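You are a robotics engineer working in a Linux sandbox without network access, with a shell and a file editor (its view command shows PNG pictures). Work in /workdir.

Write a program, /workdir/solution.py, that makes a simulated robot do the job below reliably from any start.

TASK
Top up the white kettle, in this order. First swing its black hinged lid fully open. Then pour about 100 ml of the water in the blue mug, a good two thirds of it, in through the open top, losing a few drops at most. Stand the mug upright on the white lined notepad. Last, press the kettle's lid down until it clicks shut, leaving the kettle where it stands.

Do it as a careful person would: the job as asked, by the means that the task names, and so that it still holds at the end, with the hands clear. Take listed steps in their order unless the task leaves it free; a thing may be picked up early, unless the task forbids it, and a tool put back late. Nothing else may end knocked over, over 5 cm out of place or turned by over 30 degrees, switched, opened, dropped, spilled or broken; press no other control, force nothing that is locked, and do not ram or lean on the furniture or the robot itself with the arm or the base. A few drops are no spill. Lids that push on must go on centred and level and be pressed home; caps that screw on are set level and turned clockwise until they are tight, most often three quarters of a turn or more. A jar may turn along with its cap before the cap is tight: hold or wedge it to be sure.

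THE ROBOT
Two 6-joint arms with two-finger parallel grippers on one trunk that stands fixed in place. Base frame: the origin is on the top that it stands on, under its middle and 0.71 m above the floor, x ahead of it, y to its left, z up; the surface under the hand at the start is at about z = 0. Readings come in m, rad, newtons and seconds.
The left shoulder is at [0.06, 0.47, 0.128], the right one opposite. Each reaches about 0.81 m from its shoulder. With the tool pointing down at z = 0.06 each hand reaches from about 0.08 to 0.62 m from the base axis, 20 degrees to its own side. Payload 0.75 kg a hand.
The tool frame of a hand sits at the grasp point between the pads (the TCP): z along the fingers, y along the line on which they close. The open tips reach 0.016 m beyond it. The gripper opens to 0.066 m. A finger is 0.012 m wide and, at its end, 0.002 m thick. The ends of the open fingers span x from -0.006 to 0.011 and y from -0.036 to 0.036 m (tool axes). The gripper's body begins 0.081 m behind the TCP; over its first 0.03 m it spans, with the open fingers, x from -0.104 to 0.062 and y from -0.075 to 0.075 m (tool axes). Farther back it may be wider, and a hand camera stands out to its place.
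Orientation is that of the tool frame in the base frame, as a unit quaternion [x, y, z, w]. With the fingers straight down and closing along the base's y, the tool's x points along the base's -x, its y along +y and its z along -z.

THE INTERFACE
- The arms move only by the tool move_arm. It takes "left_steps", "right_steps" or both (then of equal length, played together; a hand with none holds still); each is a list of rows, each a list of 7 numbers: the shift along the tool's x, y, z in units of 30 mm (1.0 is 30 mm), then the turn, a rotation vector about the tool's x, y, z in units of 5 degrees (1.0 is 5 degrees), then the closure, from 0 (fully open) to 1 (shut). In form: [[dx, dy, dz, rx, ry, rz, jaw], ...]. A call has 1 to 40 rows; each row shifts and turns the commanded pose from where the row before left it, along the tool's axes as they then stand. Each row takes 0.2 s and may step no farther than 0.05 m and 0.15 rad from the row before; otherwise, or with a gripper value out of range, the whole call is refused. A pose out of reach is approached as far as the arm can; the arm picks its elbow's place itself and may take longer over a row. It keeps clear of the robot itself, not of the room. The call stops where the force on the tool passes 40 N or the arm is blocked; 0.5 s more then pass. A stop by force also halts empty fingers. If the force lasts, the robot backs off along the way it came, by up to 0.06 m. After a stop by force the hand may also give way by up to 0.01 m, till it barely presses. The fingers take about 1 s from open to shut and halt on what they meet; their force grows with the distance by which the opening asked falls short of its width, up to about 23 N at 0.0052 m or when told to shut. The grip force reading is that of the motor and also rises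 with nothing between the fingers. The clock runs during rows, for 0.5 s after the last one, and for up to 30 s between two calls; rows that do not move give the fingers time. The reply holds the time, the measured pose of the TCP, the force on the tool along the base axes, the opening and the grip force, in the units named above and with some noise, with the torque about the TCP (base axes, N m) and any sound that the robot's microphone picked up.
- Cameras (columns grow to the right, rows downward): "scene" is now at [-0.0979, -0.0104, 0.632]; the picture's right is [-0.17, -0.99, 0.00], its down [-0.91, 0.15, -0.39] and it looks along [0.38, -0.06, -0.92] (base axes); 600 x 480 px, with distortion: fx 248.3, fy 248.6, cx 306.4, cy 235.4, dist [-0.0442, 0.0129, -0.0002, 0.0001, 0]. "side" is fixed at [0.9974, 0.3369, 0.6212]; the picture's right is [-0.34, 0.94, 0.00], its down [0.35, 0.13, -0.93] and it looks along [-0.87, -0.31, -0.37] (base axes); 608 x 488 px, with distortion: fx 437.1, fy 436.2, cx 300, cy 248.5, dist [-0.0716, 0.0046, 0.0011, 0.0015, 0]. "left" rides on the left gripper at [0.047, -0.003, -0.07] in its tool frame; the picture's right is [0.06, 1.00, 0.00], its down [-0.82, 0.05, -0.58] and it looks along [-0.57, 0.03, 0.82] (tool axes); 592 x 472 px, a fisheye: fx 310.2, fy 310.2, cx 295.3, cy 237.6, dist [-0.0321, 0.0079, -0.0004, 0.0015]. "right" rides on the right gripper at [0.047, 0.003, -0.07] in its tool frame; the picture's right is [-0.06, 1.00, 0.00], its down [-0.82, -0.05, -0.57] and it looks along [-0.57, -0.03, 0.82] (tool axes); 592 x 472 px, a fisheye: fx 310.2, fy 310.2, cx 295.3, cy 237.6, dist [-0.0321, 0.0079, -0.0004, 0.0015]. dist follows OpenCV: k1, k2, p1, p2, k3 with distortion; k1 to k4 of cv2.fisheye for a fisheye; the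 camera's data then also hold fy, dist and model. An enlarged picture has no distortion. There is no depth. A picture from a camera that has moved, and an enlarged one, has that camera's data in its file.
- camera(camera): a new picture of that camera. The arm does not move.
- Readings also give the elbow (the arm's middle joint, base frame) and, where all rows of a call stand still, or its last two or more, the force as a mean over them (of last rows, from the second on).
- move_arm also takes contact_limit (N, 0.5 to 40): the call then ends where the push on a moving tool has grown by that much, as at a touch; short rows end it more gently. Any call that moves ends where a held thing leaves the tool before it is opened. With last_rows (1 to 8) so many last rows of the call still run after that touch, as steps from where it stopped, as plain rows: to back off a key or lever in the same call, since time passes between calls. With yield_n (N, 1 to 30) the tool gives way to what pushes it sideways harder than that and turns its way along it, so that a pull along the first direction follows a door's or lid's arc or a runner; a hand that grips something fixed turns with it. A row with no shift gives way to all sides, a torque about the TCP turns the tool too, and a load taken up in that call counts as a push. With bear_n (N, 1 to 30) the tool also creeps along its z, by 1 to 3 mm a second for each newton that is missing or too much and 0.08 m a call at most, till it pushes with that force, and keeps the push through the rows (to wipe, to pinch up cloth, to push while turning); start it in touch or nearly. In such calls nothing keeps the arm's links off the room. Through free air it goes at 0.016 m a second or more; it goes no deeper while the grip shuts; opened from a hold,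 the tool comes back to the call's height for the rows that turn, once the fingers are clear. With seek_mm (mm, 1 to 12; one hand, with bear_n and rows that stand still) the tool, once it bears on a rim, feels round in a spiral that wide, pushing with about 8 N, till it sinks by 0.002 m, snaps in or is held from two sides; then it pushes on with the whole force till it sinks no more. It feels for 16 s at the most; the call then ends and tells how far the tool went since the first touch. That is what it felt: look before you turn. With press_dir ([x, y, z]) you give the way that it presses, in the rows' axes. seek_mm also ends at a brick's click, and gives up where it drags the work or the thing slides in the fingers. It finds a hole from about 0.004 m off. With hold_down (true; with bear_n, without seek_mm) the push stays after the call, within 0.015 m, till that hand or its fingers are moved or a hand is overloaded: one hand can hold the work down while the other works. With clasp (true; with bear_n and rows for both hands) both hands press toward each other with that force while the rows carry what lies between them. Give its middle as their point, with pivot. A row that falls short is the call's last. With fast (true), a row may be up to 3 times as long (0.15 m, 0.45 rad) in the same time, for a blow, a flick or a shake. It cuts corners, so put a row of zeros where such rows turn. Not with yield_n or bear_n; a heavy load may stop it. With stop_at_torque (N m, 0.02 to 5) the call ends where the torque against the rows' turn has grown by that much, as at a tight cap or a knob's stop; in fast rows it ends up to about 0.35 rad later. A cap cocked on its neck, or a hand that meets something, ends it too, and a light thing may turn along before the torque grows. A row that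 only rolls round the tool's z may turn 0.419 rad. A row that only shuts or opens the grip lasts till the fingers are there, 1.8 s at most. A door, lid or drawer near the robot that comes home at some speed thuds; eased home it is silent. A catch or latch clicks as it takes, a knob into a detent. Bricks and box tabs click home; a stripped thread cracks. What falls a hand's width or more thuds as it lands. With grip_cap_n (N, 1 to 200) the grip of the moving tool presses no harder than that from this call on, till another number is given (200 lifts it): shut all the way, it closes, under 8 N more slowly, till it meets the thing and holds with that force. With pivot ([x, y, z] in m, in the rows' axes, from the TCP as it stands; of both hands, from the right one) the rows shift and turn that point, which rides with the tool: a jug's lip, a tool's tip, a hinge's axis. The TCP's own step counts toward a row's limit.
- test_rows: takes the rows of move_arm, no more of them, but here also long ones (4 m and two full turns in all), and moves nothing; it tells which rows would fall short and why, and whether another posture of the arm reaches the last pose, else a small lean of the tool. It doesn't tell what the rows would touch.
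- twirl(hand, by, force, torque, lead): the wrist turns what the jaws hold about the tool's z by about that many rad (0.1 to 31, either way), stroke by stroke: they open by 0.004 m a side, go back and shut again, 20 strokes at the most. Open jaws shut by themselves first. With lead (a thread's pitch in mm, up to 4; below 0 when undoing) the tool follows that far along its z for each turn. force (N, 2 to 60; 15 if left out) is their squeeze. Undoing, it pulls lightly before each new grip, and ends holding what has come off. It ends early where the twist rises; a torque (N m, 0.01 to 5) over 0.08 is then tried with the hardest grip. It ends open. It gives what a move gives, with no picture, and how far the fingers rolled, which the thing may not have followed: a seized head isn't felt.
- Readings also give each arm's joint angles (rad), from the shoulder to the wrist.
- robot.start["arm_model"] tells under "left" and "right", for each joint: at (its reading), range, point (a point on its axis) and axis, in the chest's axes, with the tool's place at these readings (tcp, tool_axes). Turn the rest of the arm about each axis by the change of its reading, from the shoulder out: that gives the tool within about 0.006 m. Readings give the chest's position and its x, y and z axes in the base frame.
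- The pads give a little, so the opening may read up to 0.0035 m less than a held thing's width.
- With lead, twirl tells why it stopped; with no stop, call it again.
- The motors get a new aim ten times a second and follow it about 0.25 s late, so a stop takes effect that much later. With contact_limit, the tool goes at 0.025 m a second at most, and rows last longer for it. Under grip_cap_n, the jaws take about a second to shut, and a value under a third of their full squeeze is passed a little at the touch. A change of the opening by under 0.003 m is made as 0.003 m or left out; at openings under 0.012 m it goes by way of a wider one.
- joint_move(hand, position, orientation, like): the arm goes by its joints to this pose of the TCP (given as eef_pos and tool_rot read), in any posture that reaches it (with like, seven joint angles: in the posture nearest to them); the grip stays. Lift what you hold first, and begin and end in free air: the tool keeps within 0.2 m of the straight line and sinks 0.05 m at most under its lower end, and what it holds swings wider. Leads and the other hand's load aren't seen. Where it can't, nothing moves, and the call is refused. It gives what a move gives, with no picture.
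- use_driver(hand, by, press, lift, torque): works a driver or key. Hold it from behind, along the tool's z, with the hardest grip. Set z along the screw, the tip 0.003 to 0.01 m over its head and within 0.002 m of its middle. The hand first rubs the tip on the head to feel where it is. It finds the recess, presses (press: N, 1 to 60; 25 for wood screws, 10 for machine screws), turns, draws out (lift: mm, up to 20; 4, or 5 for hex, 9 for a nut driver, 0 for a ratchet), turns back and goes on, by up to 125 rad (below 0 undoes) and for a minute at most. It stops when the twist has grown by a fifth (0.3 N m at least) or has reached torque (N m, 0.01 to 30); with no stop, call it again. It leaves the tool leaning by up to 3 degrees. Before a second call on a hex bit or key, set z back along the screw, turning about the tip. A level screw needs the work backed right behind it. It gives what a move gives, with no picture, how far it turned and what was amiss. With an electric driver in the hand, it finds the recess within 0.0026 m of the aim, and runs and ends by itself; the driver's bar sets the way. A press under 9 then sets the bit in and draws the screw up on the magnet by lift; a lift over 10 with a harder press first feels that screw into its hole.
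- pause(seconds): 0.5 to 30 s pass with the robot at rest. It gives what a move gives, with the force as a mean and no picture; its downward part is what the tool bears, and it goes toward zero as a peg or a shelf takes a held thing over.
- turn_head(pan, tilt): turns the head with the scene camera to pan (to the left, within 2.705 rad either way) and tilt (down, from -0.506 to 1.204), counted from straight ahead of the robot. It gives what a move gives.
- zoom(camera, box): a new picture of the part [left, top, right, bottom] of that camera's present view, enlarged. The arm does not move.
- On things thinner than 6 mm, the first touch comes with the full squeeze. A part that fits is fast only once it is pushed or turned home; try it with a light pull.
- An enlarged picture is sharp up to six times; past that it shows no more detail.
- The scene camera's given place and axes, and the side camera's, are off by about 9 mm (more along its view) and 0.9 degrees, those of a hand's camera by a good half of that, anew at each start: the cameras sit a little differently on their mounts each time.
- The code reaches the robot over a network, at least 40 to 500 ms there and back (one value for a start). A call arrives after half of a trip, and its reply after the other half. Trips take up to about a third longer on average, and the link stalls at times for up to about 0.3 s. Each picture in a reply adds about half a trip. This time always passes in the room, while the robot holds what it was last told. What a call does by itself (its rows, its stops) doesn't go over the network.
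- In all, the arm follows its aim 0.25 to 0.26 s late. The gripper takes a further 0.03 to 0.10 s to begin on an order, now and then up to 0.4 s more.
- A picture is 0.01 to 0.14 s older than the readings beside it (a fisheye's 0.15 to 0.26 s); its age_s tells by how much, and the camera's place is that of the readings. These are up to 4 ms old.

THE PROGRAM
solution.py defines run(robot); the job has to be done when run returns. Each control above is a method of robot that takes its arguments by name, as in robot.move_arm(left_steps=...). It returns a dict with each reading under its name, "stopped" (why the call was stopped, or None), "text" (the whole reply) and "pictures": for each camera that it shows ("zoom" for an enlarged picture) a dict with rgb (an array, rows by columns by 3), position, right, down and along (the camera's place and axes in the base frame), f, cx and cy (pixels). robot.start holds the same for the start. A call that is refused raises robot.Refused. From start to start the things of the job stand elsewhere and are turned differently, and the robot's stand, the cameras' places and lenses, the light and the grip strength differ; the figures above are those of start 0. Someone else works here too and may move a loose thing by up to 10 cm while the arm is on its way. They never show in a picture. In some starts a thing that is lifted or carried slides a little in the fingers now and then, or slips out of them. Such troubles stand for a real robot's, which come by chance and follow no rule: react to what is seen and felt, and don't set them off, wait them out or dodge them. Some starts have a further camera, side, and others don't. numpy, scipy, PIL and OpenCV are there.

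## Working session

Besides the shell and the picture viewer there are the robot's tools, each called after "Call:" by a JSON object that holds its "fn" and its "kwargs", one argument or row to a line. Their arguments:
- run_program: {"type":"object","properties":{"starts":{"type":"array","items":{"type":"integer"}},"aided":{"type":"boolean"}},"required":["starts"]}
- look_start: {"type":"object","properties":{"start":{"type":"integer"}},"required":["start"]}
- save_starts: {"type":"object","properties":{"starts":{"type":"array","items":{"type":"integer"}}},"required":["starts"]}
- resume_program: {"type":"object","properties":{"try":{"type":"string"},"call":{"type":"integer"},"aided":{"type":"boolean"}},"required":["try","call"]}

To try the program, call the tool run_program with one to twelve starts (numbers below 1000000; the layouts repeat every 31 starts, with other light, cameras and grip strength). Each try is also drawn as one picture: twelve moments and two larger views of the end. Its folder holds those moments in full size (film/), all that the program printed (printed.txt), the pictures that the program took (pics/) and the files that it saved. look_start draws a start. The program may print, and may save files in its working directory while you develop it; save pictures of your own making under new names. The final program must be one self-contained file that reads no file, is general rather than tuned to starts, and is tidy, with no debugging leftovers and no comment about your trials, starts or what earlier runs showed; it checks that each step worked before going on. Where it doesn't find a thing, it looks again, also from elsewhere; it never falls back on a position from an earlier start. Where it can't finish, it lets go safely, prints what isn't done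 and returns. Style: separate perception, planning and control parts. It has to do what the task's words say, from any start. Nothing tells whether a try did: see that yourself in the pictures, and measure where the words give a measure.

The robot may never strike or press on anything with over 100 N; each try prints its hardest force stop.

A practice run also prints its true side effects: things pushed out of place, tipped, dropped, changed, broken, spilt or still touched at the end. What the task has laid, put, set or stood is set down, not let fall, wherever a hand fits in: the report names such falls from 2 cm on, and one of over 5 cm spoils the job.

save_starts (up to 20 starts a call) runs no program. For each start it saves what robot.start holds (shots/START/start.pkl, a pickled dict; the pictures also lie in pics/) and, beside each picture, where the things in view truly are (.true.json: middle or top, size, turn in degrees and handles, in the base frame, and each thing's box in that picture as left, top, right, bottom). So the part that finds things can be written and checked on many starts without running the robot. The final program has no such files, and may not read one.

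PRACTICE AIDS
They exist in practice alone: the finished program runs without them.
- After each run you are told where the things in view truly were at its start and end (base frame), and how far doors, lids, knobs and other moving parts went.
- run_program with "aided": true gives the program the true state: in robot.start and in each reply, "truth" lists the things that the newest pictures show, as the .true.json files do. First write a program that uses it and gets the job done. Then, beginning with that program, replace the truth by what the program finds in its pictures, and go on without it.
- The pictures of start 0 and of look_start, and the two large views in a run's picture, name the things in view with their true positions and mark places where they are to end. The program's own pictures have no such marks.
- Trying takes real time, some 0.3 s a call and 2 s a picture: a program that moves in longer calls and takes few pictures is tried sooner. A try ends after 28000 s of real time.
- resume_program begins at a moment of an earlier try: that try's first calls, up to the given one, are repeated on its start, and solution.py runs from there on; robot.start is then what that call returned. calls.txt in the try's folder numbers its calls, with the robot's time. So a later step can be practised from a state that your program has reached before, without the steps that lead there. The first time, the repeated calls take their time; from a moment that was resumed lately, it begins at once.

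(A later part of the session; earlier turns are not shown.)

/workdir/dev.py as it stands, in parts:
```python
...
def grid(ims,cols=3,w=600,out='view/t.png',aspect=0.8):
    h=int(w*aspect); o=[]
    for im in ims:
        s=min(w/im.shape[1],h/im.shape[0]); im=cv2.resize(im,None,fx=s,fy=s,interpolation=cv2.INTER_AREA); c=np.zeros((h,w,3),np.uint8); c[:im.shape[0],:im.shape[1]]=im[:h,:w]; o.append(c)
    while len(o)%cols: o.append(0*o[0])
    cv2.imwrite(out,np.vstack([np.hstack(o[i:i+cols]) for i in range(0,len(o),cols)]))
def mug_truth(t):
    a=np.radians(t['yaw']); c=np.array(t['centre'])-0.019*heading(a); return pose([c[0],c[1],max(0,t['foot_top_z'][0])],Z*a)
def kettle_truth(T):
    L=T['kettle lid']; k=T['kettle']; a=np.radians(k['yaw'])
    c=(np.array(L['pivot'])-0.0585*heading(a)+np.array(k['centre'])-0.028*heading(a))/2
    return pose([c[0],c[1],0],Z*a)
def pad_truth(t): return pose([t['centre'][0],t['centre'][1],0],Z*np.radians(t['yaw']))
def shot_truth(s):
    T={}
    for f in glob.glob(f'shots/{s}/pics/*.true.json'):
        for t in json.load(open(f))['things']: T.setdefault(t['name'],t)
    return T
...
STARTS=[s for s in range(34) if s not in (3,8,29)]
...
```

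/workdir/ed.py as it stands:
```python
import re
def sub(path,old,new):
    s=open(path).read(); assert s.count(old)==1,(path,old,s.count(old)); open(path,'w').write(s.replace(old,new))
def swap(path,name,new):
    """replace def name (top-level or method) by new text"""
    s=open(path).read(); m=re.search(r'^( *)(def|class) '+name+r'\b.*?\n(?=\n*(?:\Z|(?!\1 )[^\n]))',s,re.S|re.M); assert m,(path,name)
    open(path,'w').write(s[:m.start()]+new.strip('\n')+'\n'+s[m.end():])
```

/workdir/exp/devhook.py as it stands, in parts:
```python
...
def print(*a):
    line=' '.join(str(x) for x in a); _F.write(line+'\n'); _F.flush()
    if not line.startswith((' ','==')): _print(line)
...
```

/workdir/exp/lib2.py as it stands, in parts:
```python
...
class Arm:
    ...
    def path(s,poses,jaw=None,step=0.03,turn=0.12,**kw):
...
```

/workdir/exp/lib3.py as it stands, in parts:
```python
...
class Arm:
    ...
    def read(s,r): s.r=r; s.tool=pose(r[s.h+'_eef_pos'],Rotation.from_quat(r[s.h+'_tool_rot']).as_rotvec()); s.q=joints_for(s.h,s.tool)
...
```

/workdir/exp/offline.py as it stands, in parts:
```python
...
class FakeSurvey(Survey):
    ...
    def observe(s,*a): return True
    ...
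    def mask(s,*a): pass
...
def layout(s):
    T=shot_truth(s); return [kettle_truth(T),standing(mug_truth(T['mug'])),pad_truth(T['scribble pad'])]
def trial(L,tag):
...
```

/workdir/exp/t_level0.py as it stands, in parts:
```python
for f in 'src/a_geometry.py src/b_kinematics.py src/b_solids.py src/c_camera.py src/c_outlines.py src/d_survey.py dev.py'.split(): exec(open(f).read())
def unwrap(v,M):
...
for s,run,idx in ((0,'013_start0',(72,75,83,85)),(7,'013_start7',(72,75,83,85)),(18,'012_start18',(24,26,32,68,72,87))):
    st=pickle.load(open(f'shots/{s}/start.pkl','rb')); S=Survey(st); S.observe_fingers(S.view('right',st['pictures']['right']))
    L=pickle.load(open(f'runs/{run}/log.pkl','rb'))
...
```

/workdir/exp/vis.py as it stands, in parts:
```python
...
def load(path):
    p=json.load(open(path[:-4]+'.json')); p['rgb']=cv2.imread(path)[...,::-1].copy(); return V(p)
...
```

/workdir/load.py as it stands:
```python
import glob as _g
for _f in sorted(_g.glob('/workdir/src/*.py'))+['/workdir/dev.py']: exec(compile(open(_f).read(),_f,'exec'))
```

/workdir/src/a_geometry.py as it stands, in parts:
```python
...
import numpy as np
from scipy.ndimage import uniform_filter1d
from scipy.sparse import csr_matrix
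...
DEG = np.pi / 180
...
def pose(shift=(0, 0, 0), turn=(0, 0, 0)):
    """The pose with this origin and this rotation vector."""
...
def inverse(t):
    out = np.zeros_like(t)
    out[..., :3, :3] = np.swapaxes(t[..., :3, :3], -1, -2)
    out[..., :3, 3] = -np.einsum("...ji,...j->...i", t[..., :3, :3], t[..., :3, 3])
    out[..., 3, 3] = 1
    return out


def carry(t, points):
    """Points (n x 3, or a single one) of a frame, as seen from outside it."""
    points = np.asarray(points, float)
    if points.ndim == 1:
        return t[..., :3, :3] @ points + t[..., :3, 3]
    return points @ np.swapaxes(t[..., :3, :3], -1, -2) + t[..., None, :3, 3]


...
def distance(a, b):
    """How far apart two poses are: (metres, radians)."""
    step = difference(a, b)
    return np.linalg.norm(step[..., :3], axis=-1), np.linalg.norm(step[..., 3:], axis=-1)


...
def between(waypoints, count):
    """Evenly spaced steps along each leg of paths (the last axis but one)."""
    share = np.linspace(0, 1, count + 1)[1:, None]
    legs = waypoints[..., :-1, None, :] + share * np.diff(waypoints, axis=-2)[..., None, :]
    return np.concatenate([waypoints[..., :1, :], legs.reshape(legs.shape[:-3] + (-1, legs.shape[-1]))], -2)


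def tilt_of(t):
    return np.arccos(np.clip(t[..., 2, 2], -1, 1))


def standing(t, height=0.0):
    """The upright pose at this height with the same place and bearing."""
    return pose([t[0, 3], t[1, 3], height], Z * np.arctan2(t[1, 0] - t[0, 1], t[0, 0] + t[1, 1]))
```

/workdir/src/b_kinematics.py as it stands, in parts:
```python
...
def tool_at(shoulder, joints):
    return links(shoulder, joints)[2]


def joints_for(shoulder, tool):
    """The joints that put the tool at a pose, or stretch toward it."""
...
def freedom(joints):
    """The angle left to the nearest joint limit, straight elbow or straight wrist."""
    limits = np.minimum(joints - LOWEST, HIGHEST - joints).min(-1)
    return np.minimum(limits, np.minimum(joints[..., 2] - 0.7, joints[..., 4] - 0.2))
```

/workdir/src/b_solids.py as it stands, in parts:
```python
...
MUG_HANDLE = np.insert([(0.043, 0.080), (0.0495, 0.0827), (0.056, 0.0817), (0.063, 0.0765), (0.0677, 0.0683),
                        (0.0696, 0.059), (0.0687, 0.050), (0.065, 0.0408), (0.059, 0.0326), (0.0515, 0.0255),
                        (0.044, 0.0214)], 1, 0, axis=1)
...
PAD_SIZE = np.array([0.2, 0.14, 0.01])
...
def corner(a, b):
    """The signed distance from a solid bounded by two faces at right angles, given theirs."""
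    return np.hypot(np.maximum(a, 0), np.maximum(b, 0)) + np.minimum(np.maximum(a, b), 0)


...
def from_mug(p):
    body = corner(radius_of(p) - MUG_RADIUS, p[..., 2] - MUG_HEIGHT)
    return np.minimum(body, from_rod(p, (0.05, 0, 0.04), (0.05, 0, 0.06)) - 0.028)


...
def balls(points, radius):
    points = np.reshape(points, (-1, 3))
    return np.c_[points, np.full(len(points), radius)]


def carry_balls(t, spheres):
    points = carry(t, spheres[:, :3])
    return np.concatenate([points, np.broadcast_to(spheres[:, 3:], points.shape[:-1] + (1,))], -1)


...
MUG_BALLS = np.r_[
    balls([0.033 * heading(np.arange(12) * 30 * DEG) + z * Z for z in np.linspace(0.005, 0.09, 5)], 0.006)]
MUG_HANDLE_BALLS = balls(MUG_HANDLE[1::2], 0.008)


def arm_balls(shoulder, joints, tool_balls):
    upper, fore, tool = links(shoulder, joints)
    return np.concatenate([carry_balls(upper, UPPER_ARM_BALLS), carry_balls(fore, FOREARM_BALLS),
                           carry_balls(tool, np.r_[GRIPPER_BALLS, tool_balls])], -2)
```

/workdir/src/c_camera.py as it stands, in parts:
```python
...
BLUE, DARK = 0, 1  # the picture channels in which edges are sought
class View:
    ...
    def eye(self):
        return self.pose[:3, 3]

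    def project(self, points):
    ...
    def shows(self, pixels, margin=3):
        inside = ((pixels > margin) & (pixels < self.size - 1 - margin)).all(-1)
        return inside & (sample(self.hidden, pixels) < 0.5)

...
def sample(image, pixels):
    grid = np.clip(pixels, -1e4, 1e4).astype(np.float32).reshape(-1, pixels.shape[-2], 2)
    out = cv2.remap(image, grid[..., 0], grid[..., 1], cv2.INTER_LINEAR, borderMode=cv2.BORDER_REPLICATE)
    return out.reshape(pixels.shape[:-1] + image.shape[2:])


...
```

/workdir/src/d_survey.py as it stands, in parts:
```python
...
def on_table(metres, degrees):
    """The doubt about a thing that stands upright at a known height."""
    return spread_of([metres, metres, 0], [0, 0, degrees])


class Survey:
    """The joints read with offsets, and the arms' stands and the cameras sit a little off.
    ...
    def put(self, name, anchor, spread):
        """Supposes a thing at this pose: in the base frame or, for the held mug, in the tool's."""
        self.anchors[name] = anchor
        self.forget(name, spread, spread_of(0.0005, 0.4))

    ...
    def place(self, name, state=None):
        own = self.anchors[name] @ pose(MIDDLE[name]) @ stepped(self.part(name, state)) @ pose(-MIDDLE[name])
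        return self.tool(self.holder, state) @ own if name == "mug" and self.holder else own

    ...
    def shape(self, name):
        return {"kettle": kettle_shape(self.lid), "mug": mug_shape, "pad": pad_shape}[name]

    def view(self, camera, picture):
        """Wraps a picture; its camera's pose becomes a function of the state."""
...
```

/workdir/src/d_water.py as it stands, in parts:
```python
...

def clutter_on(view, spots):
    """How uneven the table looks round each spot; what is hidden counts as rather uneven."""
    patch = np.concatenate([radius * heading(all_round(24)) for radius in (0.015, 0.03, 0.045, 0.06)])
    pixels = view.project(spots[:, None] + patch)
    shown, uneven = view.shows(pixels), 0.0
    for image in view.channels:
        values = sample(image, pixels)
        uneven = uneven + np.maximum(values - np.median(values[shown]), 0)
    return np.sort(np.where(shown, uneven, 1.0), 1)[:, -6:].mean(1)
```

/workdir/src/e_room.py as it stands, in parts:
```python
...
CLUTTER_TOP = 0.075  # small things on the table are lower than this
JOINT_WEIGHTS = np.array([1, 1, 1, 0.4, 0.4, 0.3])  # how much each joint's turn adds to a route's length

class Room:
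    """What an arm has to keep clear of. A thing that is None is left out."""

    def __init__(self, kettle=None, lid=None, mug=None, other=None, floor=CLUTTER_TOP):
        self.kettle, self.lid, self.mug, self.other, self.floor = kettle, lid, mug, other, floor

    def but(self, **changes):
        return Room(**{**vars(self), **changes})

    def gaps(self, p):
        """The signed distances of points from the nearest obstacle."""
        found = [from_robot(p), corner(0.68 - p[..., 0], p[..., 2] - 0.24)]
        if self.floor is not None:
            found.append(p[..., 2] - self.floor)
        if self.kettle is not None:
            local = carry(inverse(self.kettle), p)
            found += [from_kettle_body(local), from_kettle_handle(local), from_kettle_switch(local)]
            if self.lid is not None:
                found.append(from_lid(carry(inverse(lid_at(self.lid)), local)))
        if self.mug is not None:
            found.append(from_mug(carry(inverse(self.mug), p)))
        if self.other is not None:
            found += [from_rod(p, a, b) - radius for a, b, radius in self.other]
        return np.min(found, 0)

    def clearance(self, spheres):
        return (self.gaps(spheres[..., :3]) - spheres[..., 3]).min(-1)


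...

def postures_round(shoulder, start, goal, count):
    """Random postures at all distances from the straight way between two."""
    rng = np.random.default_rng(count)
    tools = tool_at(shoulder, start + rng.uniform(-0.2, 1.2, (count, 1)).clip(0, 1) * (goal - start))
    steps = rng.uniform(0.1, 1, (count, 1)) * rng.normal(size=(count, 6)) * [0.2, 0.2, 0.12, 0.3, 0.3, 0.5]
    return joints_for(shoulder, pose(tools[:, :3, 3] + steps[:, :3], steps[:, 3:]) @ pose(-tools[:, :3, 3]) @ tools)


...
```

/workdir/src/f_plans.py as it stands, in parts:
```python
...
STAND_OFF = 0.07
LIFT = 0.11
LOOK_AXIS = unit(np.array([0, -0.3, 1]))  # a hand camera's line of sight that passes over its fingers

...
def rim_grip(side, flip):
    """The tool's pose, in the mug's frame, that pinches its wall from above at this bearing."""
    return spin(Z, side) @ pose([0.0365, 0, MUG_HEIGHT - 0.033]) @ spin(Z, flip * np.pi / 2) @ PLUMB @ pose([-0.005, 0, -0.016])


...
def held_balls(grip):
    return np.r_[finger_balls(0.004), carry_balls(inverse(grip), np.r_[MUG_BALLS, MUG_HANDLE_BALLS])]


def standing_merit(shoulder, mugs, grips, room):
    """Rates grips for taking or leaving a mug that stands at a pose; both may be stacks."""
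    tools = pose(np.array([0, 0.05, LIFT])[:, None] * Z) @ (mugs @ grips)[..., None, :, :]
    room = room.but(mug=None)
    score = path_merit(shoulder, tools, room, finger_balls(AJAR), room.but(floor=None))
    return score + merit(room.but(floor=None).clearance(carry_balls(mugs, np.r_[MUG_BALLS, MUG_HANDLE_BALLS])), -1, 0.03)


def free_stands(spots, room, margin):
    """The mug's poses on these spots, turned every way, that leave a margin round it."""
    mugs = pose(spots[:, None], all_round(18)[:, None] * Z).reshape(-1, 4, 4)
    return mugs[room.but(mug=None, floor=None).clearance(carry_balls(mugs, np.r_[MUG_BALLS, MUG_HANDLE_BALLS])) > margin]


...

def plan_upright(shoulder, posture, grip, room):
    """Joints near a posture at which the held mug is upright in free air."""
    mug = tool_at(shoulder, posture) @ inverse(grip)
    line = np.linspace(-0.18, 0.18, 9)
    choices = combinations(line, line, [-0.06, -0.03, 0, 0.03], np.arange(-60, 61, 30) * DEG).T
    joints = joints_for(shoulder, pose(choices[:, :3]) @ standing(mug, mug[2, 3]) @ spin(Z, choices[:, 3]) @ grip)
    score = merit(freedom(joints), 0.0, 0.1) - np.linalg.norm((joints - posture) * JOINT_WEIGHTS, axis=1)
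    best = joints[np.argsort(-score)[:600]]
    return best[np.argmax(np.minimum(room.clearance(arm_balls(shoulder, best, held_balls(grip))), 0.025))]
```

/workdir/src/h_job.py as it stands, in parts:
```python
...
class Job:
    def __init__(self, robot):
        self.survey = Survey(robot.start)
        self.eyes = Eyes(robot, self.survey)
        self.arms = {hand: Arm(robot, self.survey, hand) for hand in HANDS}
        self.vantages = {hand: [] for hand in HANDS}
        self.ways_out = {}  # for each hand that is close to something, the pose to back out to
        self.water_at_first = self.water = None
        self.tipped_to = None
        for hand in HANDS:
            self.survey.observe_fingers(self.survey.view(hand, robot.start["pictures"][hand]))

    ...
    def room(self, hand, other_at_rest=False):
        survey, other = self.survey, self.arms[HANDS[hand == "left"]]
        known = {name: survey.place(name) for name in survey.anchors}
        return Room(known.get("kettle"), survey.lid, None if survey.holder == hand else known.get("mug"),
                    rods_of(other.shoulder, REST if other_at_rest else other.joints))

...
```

View /workdir/view/t.png

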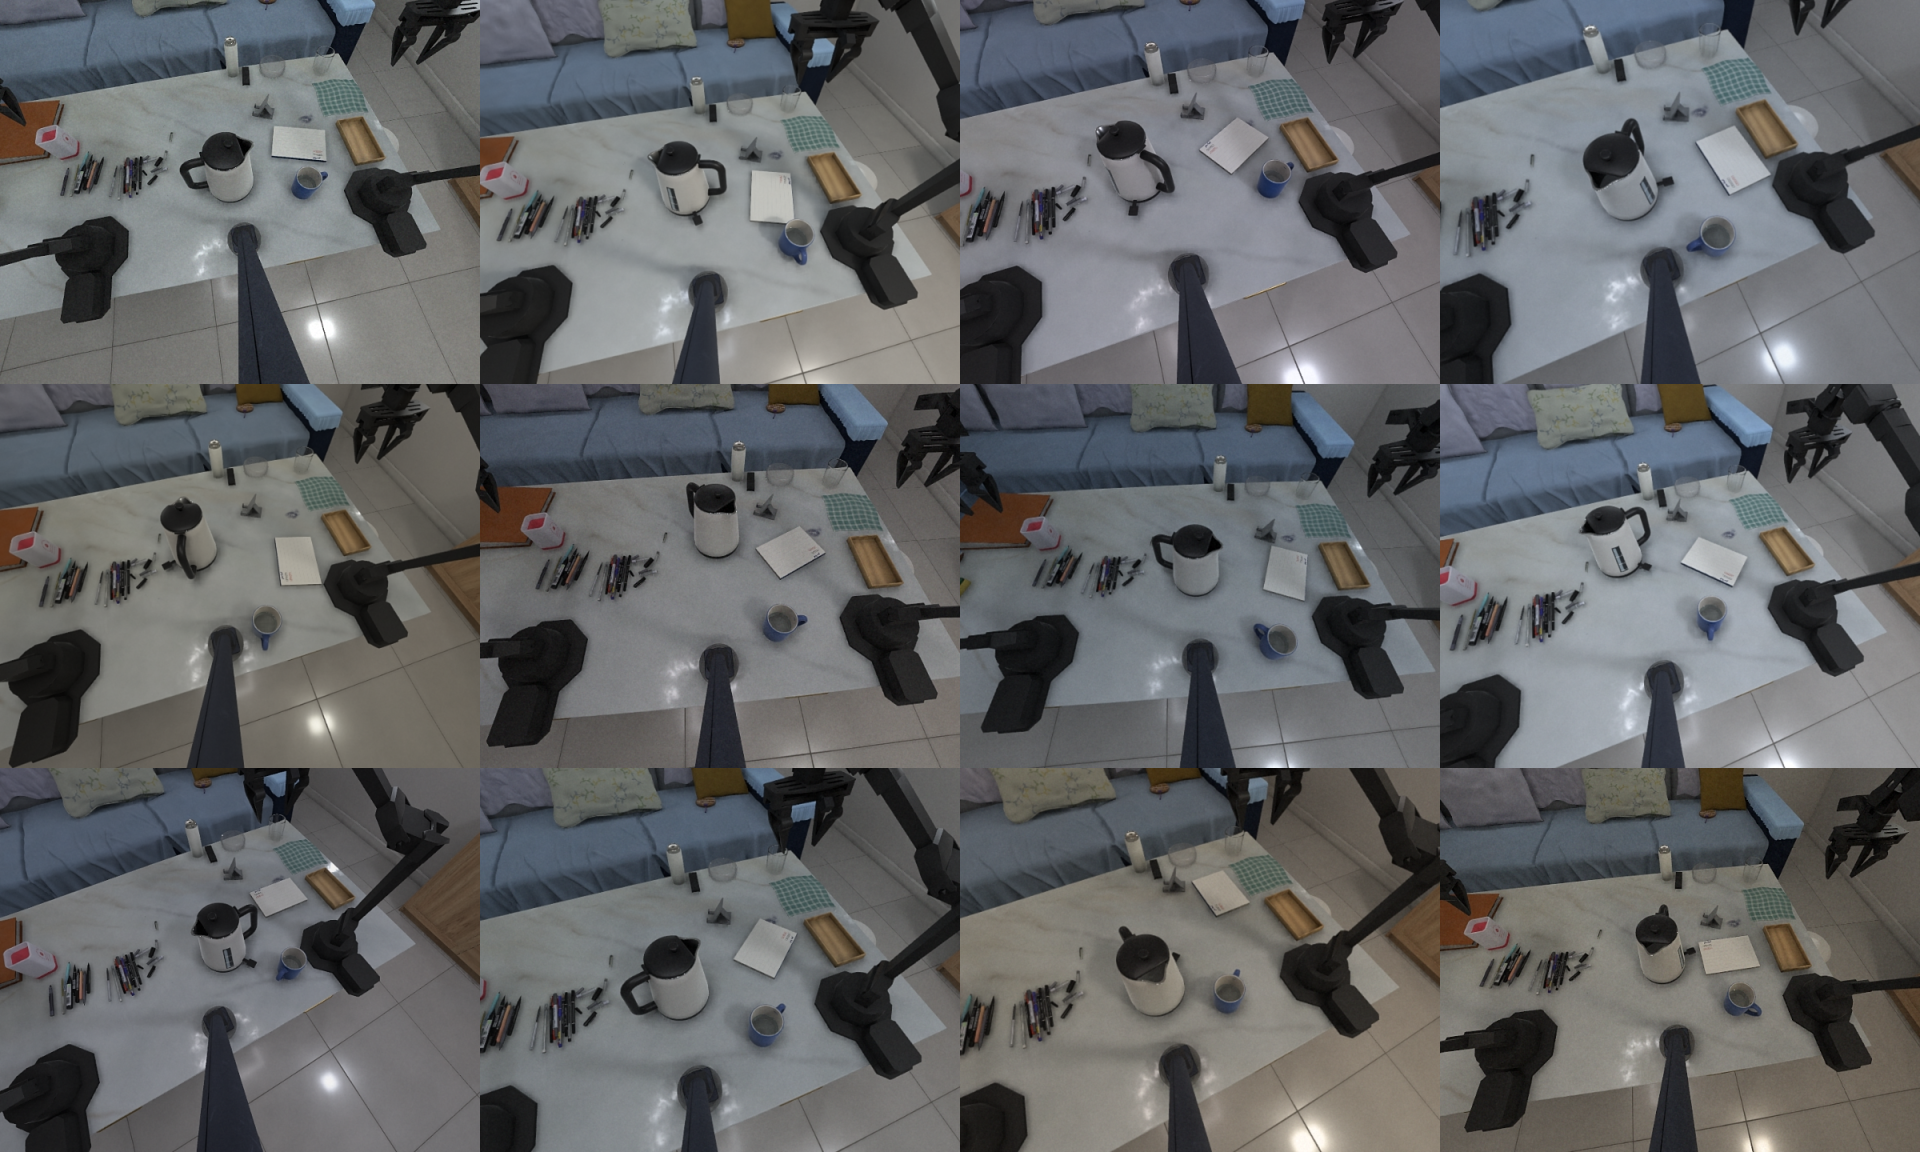

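```bash
cd /workdir; export OMP_NUM_THREADS=1; cp -r src src_bak_020; cat > /tmp/e1.py <<'E'
import sys; sys.path.insert(0,'/workdir')
from ed import *
swap('src/d_water.py','clutter_on','''
class Table:
    """A map of where the table has been seen to be bare."""

    CELL = 0.005
    POINTS = np.stack(np.meshgrid(np.arange(-0.2, 0.7, CELL), np.arange(-0.7, 0.7, CELL), 0, indexing="ij"), -1)[:, :, 0]

    def __init__(self):
        self.bare = np.zeros(self.POINTS.shape[:2], bool)
        self.margins = np.zeros(self.bare.shape)

    def learn(self, view, mug, pad):
        """Clutter is darker than the top round it, or of another hue. Hidden parts stay as they were known."""
        pixels = view.project(self.POINTS)
        shown, departures = view.shows(pixels), []
        for image in view.channels:
            values = sample(image, pixels)
            values = np.where(shown, values - np.median(values[shown]), 0)
            departures.append(values - (cv2.medianBlur((128 + 20 * values).clip(0, 255).astype(np.uint8), 51) / 20 - 6.4))
        self.bare = np.where(shown, np.abs(departures[BLUE]) + np.maximum(departures[DARK], 0) < 1.3, self.bare)
        self.bare |= (np.abs(carry(inverse(pad), self.POINTS)[..., :2]) < PAD_SIZE[:2] / 2 + 0.012).all(-1)
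        if mug is not None:
            self.bare |= from_mug(carry(inverse(mug), self.POINTS + 0.04 * Z)) < 0.025
            self.bare |= from_mug(carry(inverse(mug), self.POINTS + (view.eye - self.POINTS) * 0.08 / view.eye[2])) < 0.025
        self.margins = self.CELL * distance_transform_edt(np.pad(self.bare, 1))[1:-1, 1:-1]

    def margin(self, points):
        """How far the bare top reaches round the spots under these points."""
        cells = np.rint((points - self.POINTS[0, 0])[..., :2] / self.CELL).astype(int).clip(0, np.subtract(self.bare.shape, 1))
        return self.margins[cells[..., 0], cells[..., 1]]
''')
sub('src/a_geometry.py','from scipy.ndimage import uniform_filter1d','from scipy.ndimage import distance_transform_edt, uniform_filter1d')
E
python /tmp/e1.py; cat > exp/t_tab.py <<'E'
exec(open('load.py').read())
ims=[]
for s in STARTS[int(sys.argv[1]):int(sys.argv[1])+12]:
    st=pickle.load(open(f'shots/{s}/start.pkl','rb')); S=Survey(st); v=S.view('scene',st['pictures']['scene'])
    T=shot_truth(s)
    for n,p in zip(('kettle','mug','pad'),(kettle_truth(T),standing(mug_truth(T['mug'])),pad_truth(T['scribble pad']))): S.put(n,p,on_table(0.002,2))
    for n in ('kettle','mug','pad'): S.observe(v,n)
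    S.mask(v,'table'); tb=Table(); t=time.process_time(); tb.learn(v,S.place('mug'),S.place('pad')); t=time.process_time()-t
    top=sample(v.rgb,v.project(tb.POINTS))[...,::-1].copy(); top=(255*(top/255.)**0.7).astype(np.uint8); top[~tb.bare,2]=np.minimum(top[~tb.bare,2].astype(int)+90,255)
    ims.append(cv2.resize(top[::-1,::-1],None,fx=2,fy=2))
print(t); grid(ims,3,560,aspect=0.65)
E
python exp/t_tab.py 0
```

```text
0.018843352999999397
```

View /workdir/view/t.png

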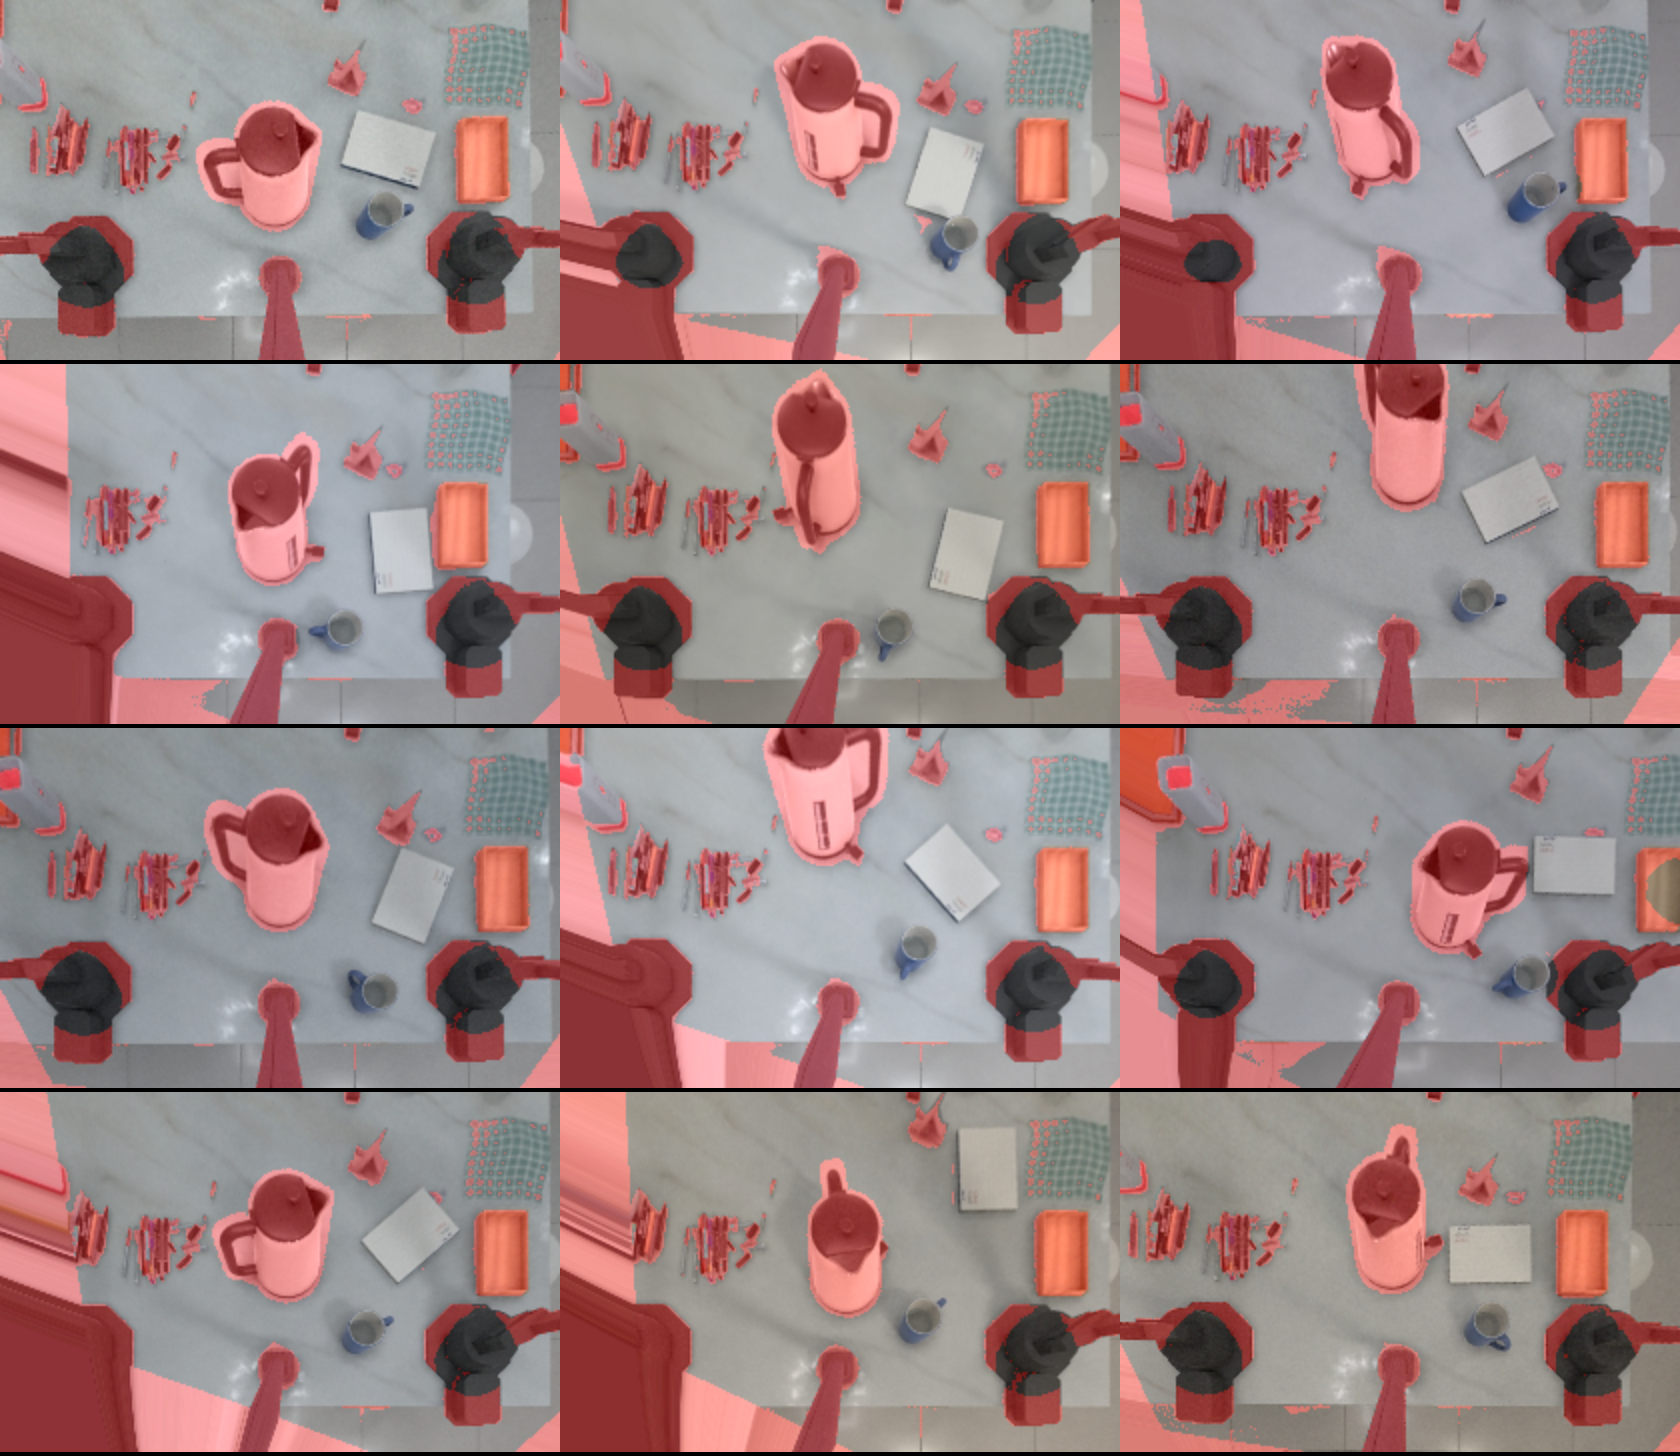

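```bash
cd /workdir; export OMP_NUM_THREADS=1; cat > /tmp/e2.py <<'E'
import sys; sys.path.insert(0,'/workdir')
from ed import *
swap('src/d_water.py','Table','''
class Table:
    """A map of where the table has been seen to be bare."""

    CELL = 0.005
    POINTS = np.stack(np.meshgrid(np.arange(-0.12, 0.62, CELL), np.arange(-0.6, 0.6, CELL), 0, indexing="ij"), -1)[:, :, 0]

    def __init__(self):
        self.bare = np.zeros(self.POINTS.shape[:2], bool)
        self.margins = np.zeros(self.bare.shape)

    def learn(self, view, mug, pad):
        """Clutter is darker than the top round it, or of another hue. Hidden parts stay as they were known."""
        pixels = view.project(self.POINTS)
        shown, departures = view.shows(pixels), []
        for image in view.channels:
            values = sample(image, pixels)
            values = np.where(shown, values - np.median(values[shown]), 0)
            usual = cv2.medianBlur((128 + 20 * values).clip(0, 255).astype(np.uint8), 51) / 20 - 6.4
            departures.append(values - usual.clip(-1, 1))
        self.bare = np.where(shown, np.abs(departures[BLUE]) + np.maximum(departures[DARK], 0) < 1.3, self.bare)
        self.bare |= (np.abs(carry(inverse(pad), self.POINTS)[..., :2]) < PAD_SIZE[:2] / 2 + 0.015).all(-1)
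        for way in ([] if mug is None else [0.04 * Z, (view.eye - self.POINTS) * 0.08 / view.eye[2]]):
            self.bare |= from_mug(carry(inverse(mug), self.POINTS + way)) < 0.022
        self.margins = self.CELL * distance_transform_edt(np.pad(self.bare, 1))[1:-1, 1:-1]

    def margin(self, points):
        """How far the bare top reaches round the spots under these points."""
        cells = np.rint((points - self.POINTS[0, 0])[..., :2] / self.CELL).astype(int).clip(0, np.subtract(self.bare.shape, 1))
        return self.margins[cells[..., 0], cells[..., 1]]
''')
# ---- room
sub('src/e_room.py','''    """What an arm has to keep clear of. A thing that is None is left out."""

    def __init__(self, kettle=None, lid=None, mug=None, other=None, floor=CLUTTER_TOP):
        self.kettle, self.lid, self.mug, self.other, self.floor = kettle, lid, mug, other, floor
''','''    """What an arm has to keep clear of. A thing that is None is left out.

    Everything under the floor counts as taken, save where a map of the table shows it bare."""

    def __init__(self, kettle=None, lid=None, mug=None, other=None, floor=CLUTTER_TOP, table=None):
        self.kettle, self.lid, self.mug, self.other, self.floor, self.table = kettle, lid, mug, other, floor, table
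''')
sub('src/e_room.py','''        if self.floor is not None:
            found.append(p[..., 2] - self.floor)
''','''        if self.floor is not None and self.table is not None:
            found += [p[..., 2], corner(self.table.margin(p), p[..., 2] - self.floor)]
        elif self.floor is not None:
            found.append(p[..., 2] - self.floor)
''')
sub('src/e_room.py','''JOINT_WEIGHTS =''','''LIFT = 0.04  # the mug is carried this high over bare table, since the less it can fall, the better
JOINT_WEIGHTS =''')
s=open('src/e_room.py').read(); s=s[:s.index('def postures_round')]+'''def postures_round(shoulder, start, goal, count, grip):
    """Random postures at all distances from the straight way between two. With a grip, half hold the mug low."""
    rng = np.random.default_rng(count)
    tools = tool_at(shoulder, start + rng.uniform(-0.2, 1.2, (count, 1)).clip(0, 1) * (goal - start))
    steps = rng.uniform(0.1, 1, (count, 1)) * rng.normal(size=(count, 6)) * [0.2, 0.2, 0.12, 0.3, 0.3, 0.5]
    tools = pose(tools[:, :3, 3] + steps[:, :3], steps[:, 3:]) @ pose(-tools[:, :3, 3]) @ tools
    if grip is not None:
        tools[::2] = standing(tools[::2] @ inverse(grip), LIFT + 0.002) @ grip
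    return joints_for(shoulder, tools)


def exposure(mugs):
    """For how much of a way the mug is high in the air, in about the units of a route's length."""
    apart, turned = distance(mugs[..., :-1, :, :], mugs[..., 1:, :, :])
    return (np.maximum(apart / 0.04, turned / 0.175) * np.clip((mugs[..., 1:, 2, 3] - LIFT - 0.01) / 0.04, 0, 1)).sum(-1)


def cheapest_route(legs, costs, size):
    """The nodes from the first to the second along these legs, or none at all."""
    free = np.isfinite(costs)
    graph = csr_matrix((costs[free], tuple(legs[free].T)), shape=(size, size))
    onward = dijkstra(graph, directed=False, indices=1, return_predecessors=True)[1]
    route = [0]
    while onward[route[-1]] >= 0:
        route.append(onward[route[-1]])
    return np.array(route if route[-1] == 1 else [], int)


def plan_route(shoulder, start, goal, room, tool_balls, grip=None):
    """Joint waypoints from start to goal that keep well clear of the room, or None.

    Near its ends a route may be as tight as they are. A mug held by a grip stays low and nearly upright."""
    ends = np.array([start, goal])
    tight = room.clearance(arm_balls(shoulder, ends, tool_balls)) - 0.004
    least_freedom = min(0.0, freedom(ends).min() - 0.02)

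    def mugs_at(joints):
        return tool_at(shoulder, joints) @ inverse(grip)

    def passable(joints, margin):
        away = np.linalg.norm(tool_at(shoulder, joints)[..., None, :3, 3] - tool_at(shoulder, ends)[:, :3, 3], axis=-1)
        clear = room.clearance(arm_balls(shoulder, joints, tool_balls)) >= np.minimum((tight + 0.2 * away).min(-1), margin)
        level = grip is None or tilt_of(mugs_at(joints)) <= max(30 * DEG, tilt_of(mugs_at(ends)).max() + 0.02)
        return clear & level & (freedom(joints) >= least_freedom)

    def cost(legs, steps, margin):
        joints = between(legs, steps)
        length = 0.05 + np.linalg.norm((legs[:, 1] - legs[:, 0]) * JOINT_WEIGHTS, axis=1)
        return np.where(passable(joints, margin).all(-1), length + (0 if grip is None else exposure(mugs_at(joints))), np.inf)

    def route_along(nodes, legs, steps, margin):
        costs = [cost(nodes[batch], steps, margin) for batch in np.array_split(legs, 1 + len(legs) * steps // 2000)]
        return cheapest_route(legs, np.concatenate(costs), len(nodes))

    if passable(between(ends, 40), 0.032).all() and (grip is None or exposure(mugs_at(between(ends, 40))) < 1):
        return ends
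    for count, margin in ((600, 0.032), (2000, 0.028), (3000, 0.02)):
        nodes = postures_round(shoulder, start, goal, count, grip)
        nodes = np.r_[ends, nodes[passable(nodes, margin + 0.005)]]
        ranks = cdist(nodes * JOINT_WEIGHTS, nodes * JOINT_WEIGHTS).argsort(1).argsort(1)
        near = ranks <= np.where(np.arange(len(nodes)) < 2, count // 5, 8)[:, None]
        route = route_along(nodes, np.argwhere(np.triu(near | near.T, 1)), 6, margin)
        if len(route):
            route = route_along(nodes, route[np.transpose(np.triu_indices(len(route), 1))], 30, margin - 0.003)
        if len(route):
            return nodes[route]
    return None


'''
open('src/e_room.py','w').write(s)
sub('src/a_geometry.py','''    return pose([t[0, 3], t[1, 3], height], Z * np.arctan2(t[1, 0] - t[0, 1], t[0, 0] + t[1, 1]))''',
'''    turn = np.arctan2(t[..., 1, 0] - t[..., 0, 1], t[..., 0, 0] + t[..., 1, 1])
    return pose(t[..., :3, 3] * (X + Y) + height * Z, turn[..., None] * Z)''')
sub('src/b_solids.py','MUG_HANDLE_BALLS = balls(MUG_HANDLE[1::2], 0.008)\n','MUG_HANDLE_BALLS = balls(MUG_HANDLE[1::2], 0.008)\nWHOLE_MUG_BALLS = np.r_[MUG_BALLS, MUG_HANDLE_BALLS]\n')
# ---- plans
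p='src/f_plans.py'; s=open(p).read().replace('np.r_[MUG_BALLS, MUG_HANDLE_BALLS]','WHOLE_MUG_BALLS'); open(p,'w').write(s)
sub(p,'LIFT = 0.11\n','HIGH_LIFT = CLUTTER_TOP + 0.035\nPINCH = 0.042  # how far the fingers reach down the mug\'s wall: deep, but clear of the water\n')
sub(p,'MUG_HEIGHT - 0.033]','MUG_HEIGHT - PINCH]')
sub(p,'np.array([0, 0.05, LIFT])','np.array([0, LIFT, HIGH_LIFT])')
sub(p,'def free_stands','''def hover(stand, table):
    """The mug's pose in the air over a stand: low, unless there is clutter close by."""
    low = pose(LIFT * Z) @ stand
    return low if Room(table=table).clearance(carry_balls(low, WHOLE_MUG_BALLS)) > 0.012 else pose(HIGH_LIFT * Z) @ stand


def free_stands''')
s=open(p).read(); s=s[:s.index('def plan_upright')]; open(p,'w').write(s)
E
python /tmp/e2.py; tail -5 src/f_plans.py; grep -n "LIFT\|plan_upright\|clutter_on\|max_tilt" src/*.py
```

```text
    clear = room.clearance(arm_balls(shoulder, joints, tool_balls))
    sound = (clear.min(1) > clear[:, 0] - 0.002) & (freedom(joints).min(1) >= np.minimum(freedom(joints[:, 0]), 0.08))
    return joints[np.argmax(np.where(sound, np.minimum(clear[:, -1], 0.04) - 0.15 * np.linalg.norm(shifts, axis=1), -1)), -1]


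src/e_room.py:6:LIFT = 0.04  # the mug is carried this high over bare table, since the less it can fall, the better
src/e_room.py:56:        tools[::2] = standing(tools[::2] @ inverse(grip), LIFT + 0.002) @ grip
src/e_room.py:63:    return (np.maximum(apart / 0.04, turned / 0.175) * np.clip((mugs[..., 1:, 2, 3] - LIFT - 0.01) / 0.04, 0, 1)).sum(-1)
src/f_plans.py:9:HIGH_LIFT = CLUTTER_TOP + 0.035
src/f_plans.py:101:    tools = pose(np.array([0, LIFT, HIGH_LIFT])[:, None] * Z) @ (mugs @ grips)[..., None, :, :]
src/f_plans.py:109:    low = pose(LIFT * Z) @ stand
src/f_plans.py:110:    return low if Room(table=table).clearance(carry_balls(low, WHOLE_MUG_BALLS)) > 0.012 else pose(HIGH_LIFT * Z) @ stand
src/h_job.py:237:        self.ways_out[arm.hand] = [pose(LIFT * Z) @ stand @ survey.grip()]
src/h_job.py:250:        arm.travel(joints_for(arm.shoulder, pose(LIFT * Z) @ stand() @ survey.grip()), self.room(arm.hand))
src/h_job.py:255:        self.ways_out[arm.hand] = [pose(LIFT * Z) @ goal]
src/h_job.py:276:        score = np.minimum(room.gaps(spots + 0.06 * Z), 0.11) - 0.03 * clutter_on(view, spots)
src/h_job.py:327:        arm.travel(plan_upright(arm.shoulder, arm.joints, survey.grip(), self.room(arm.hand)), self.room(arm.hand))
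```

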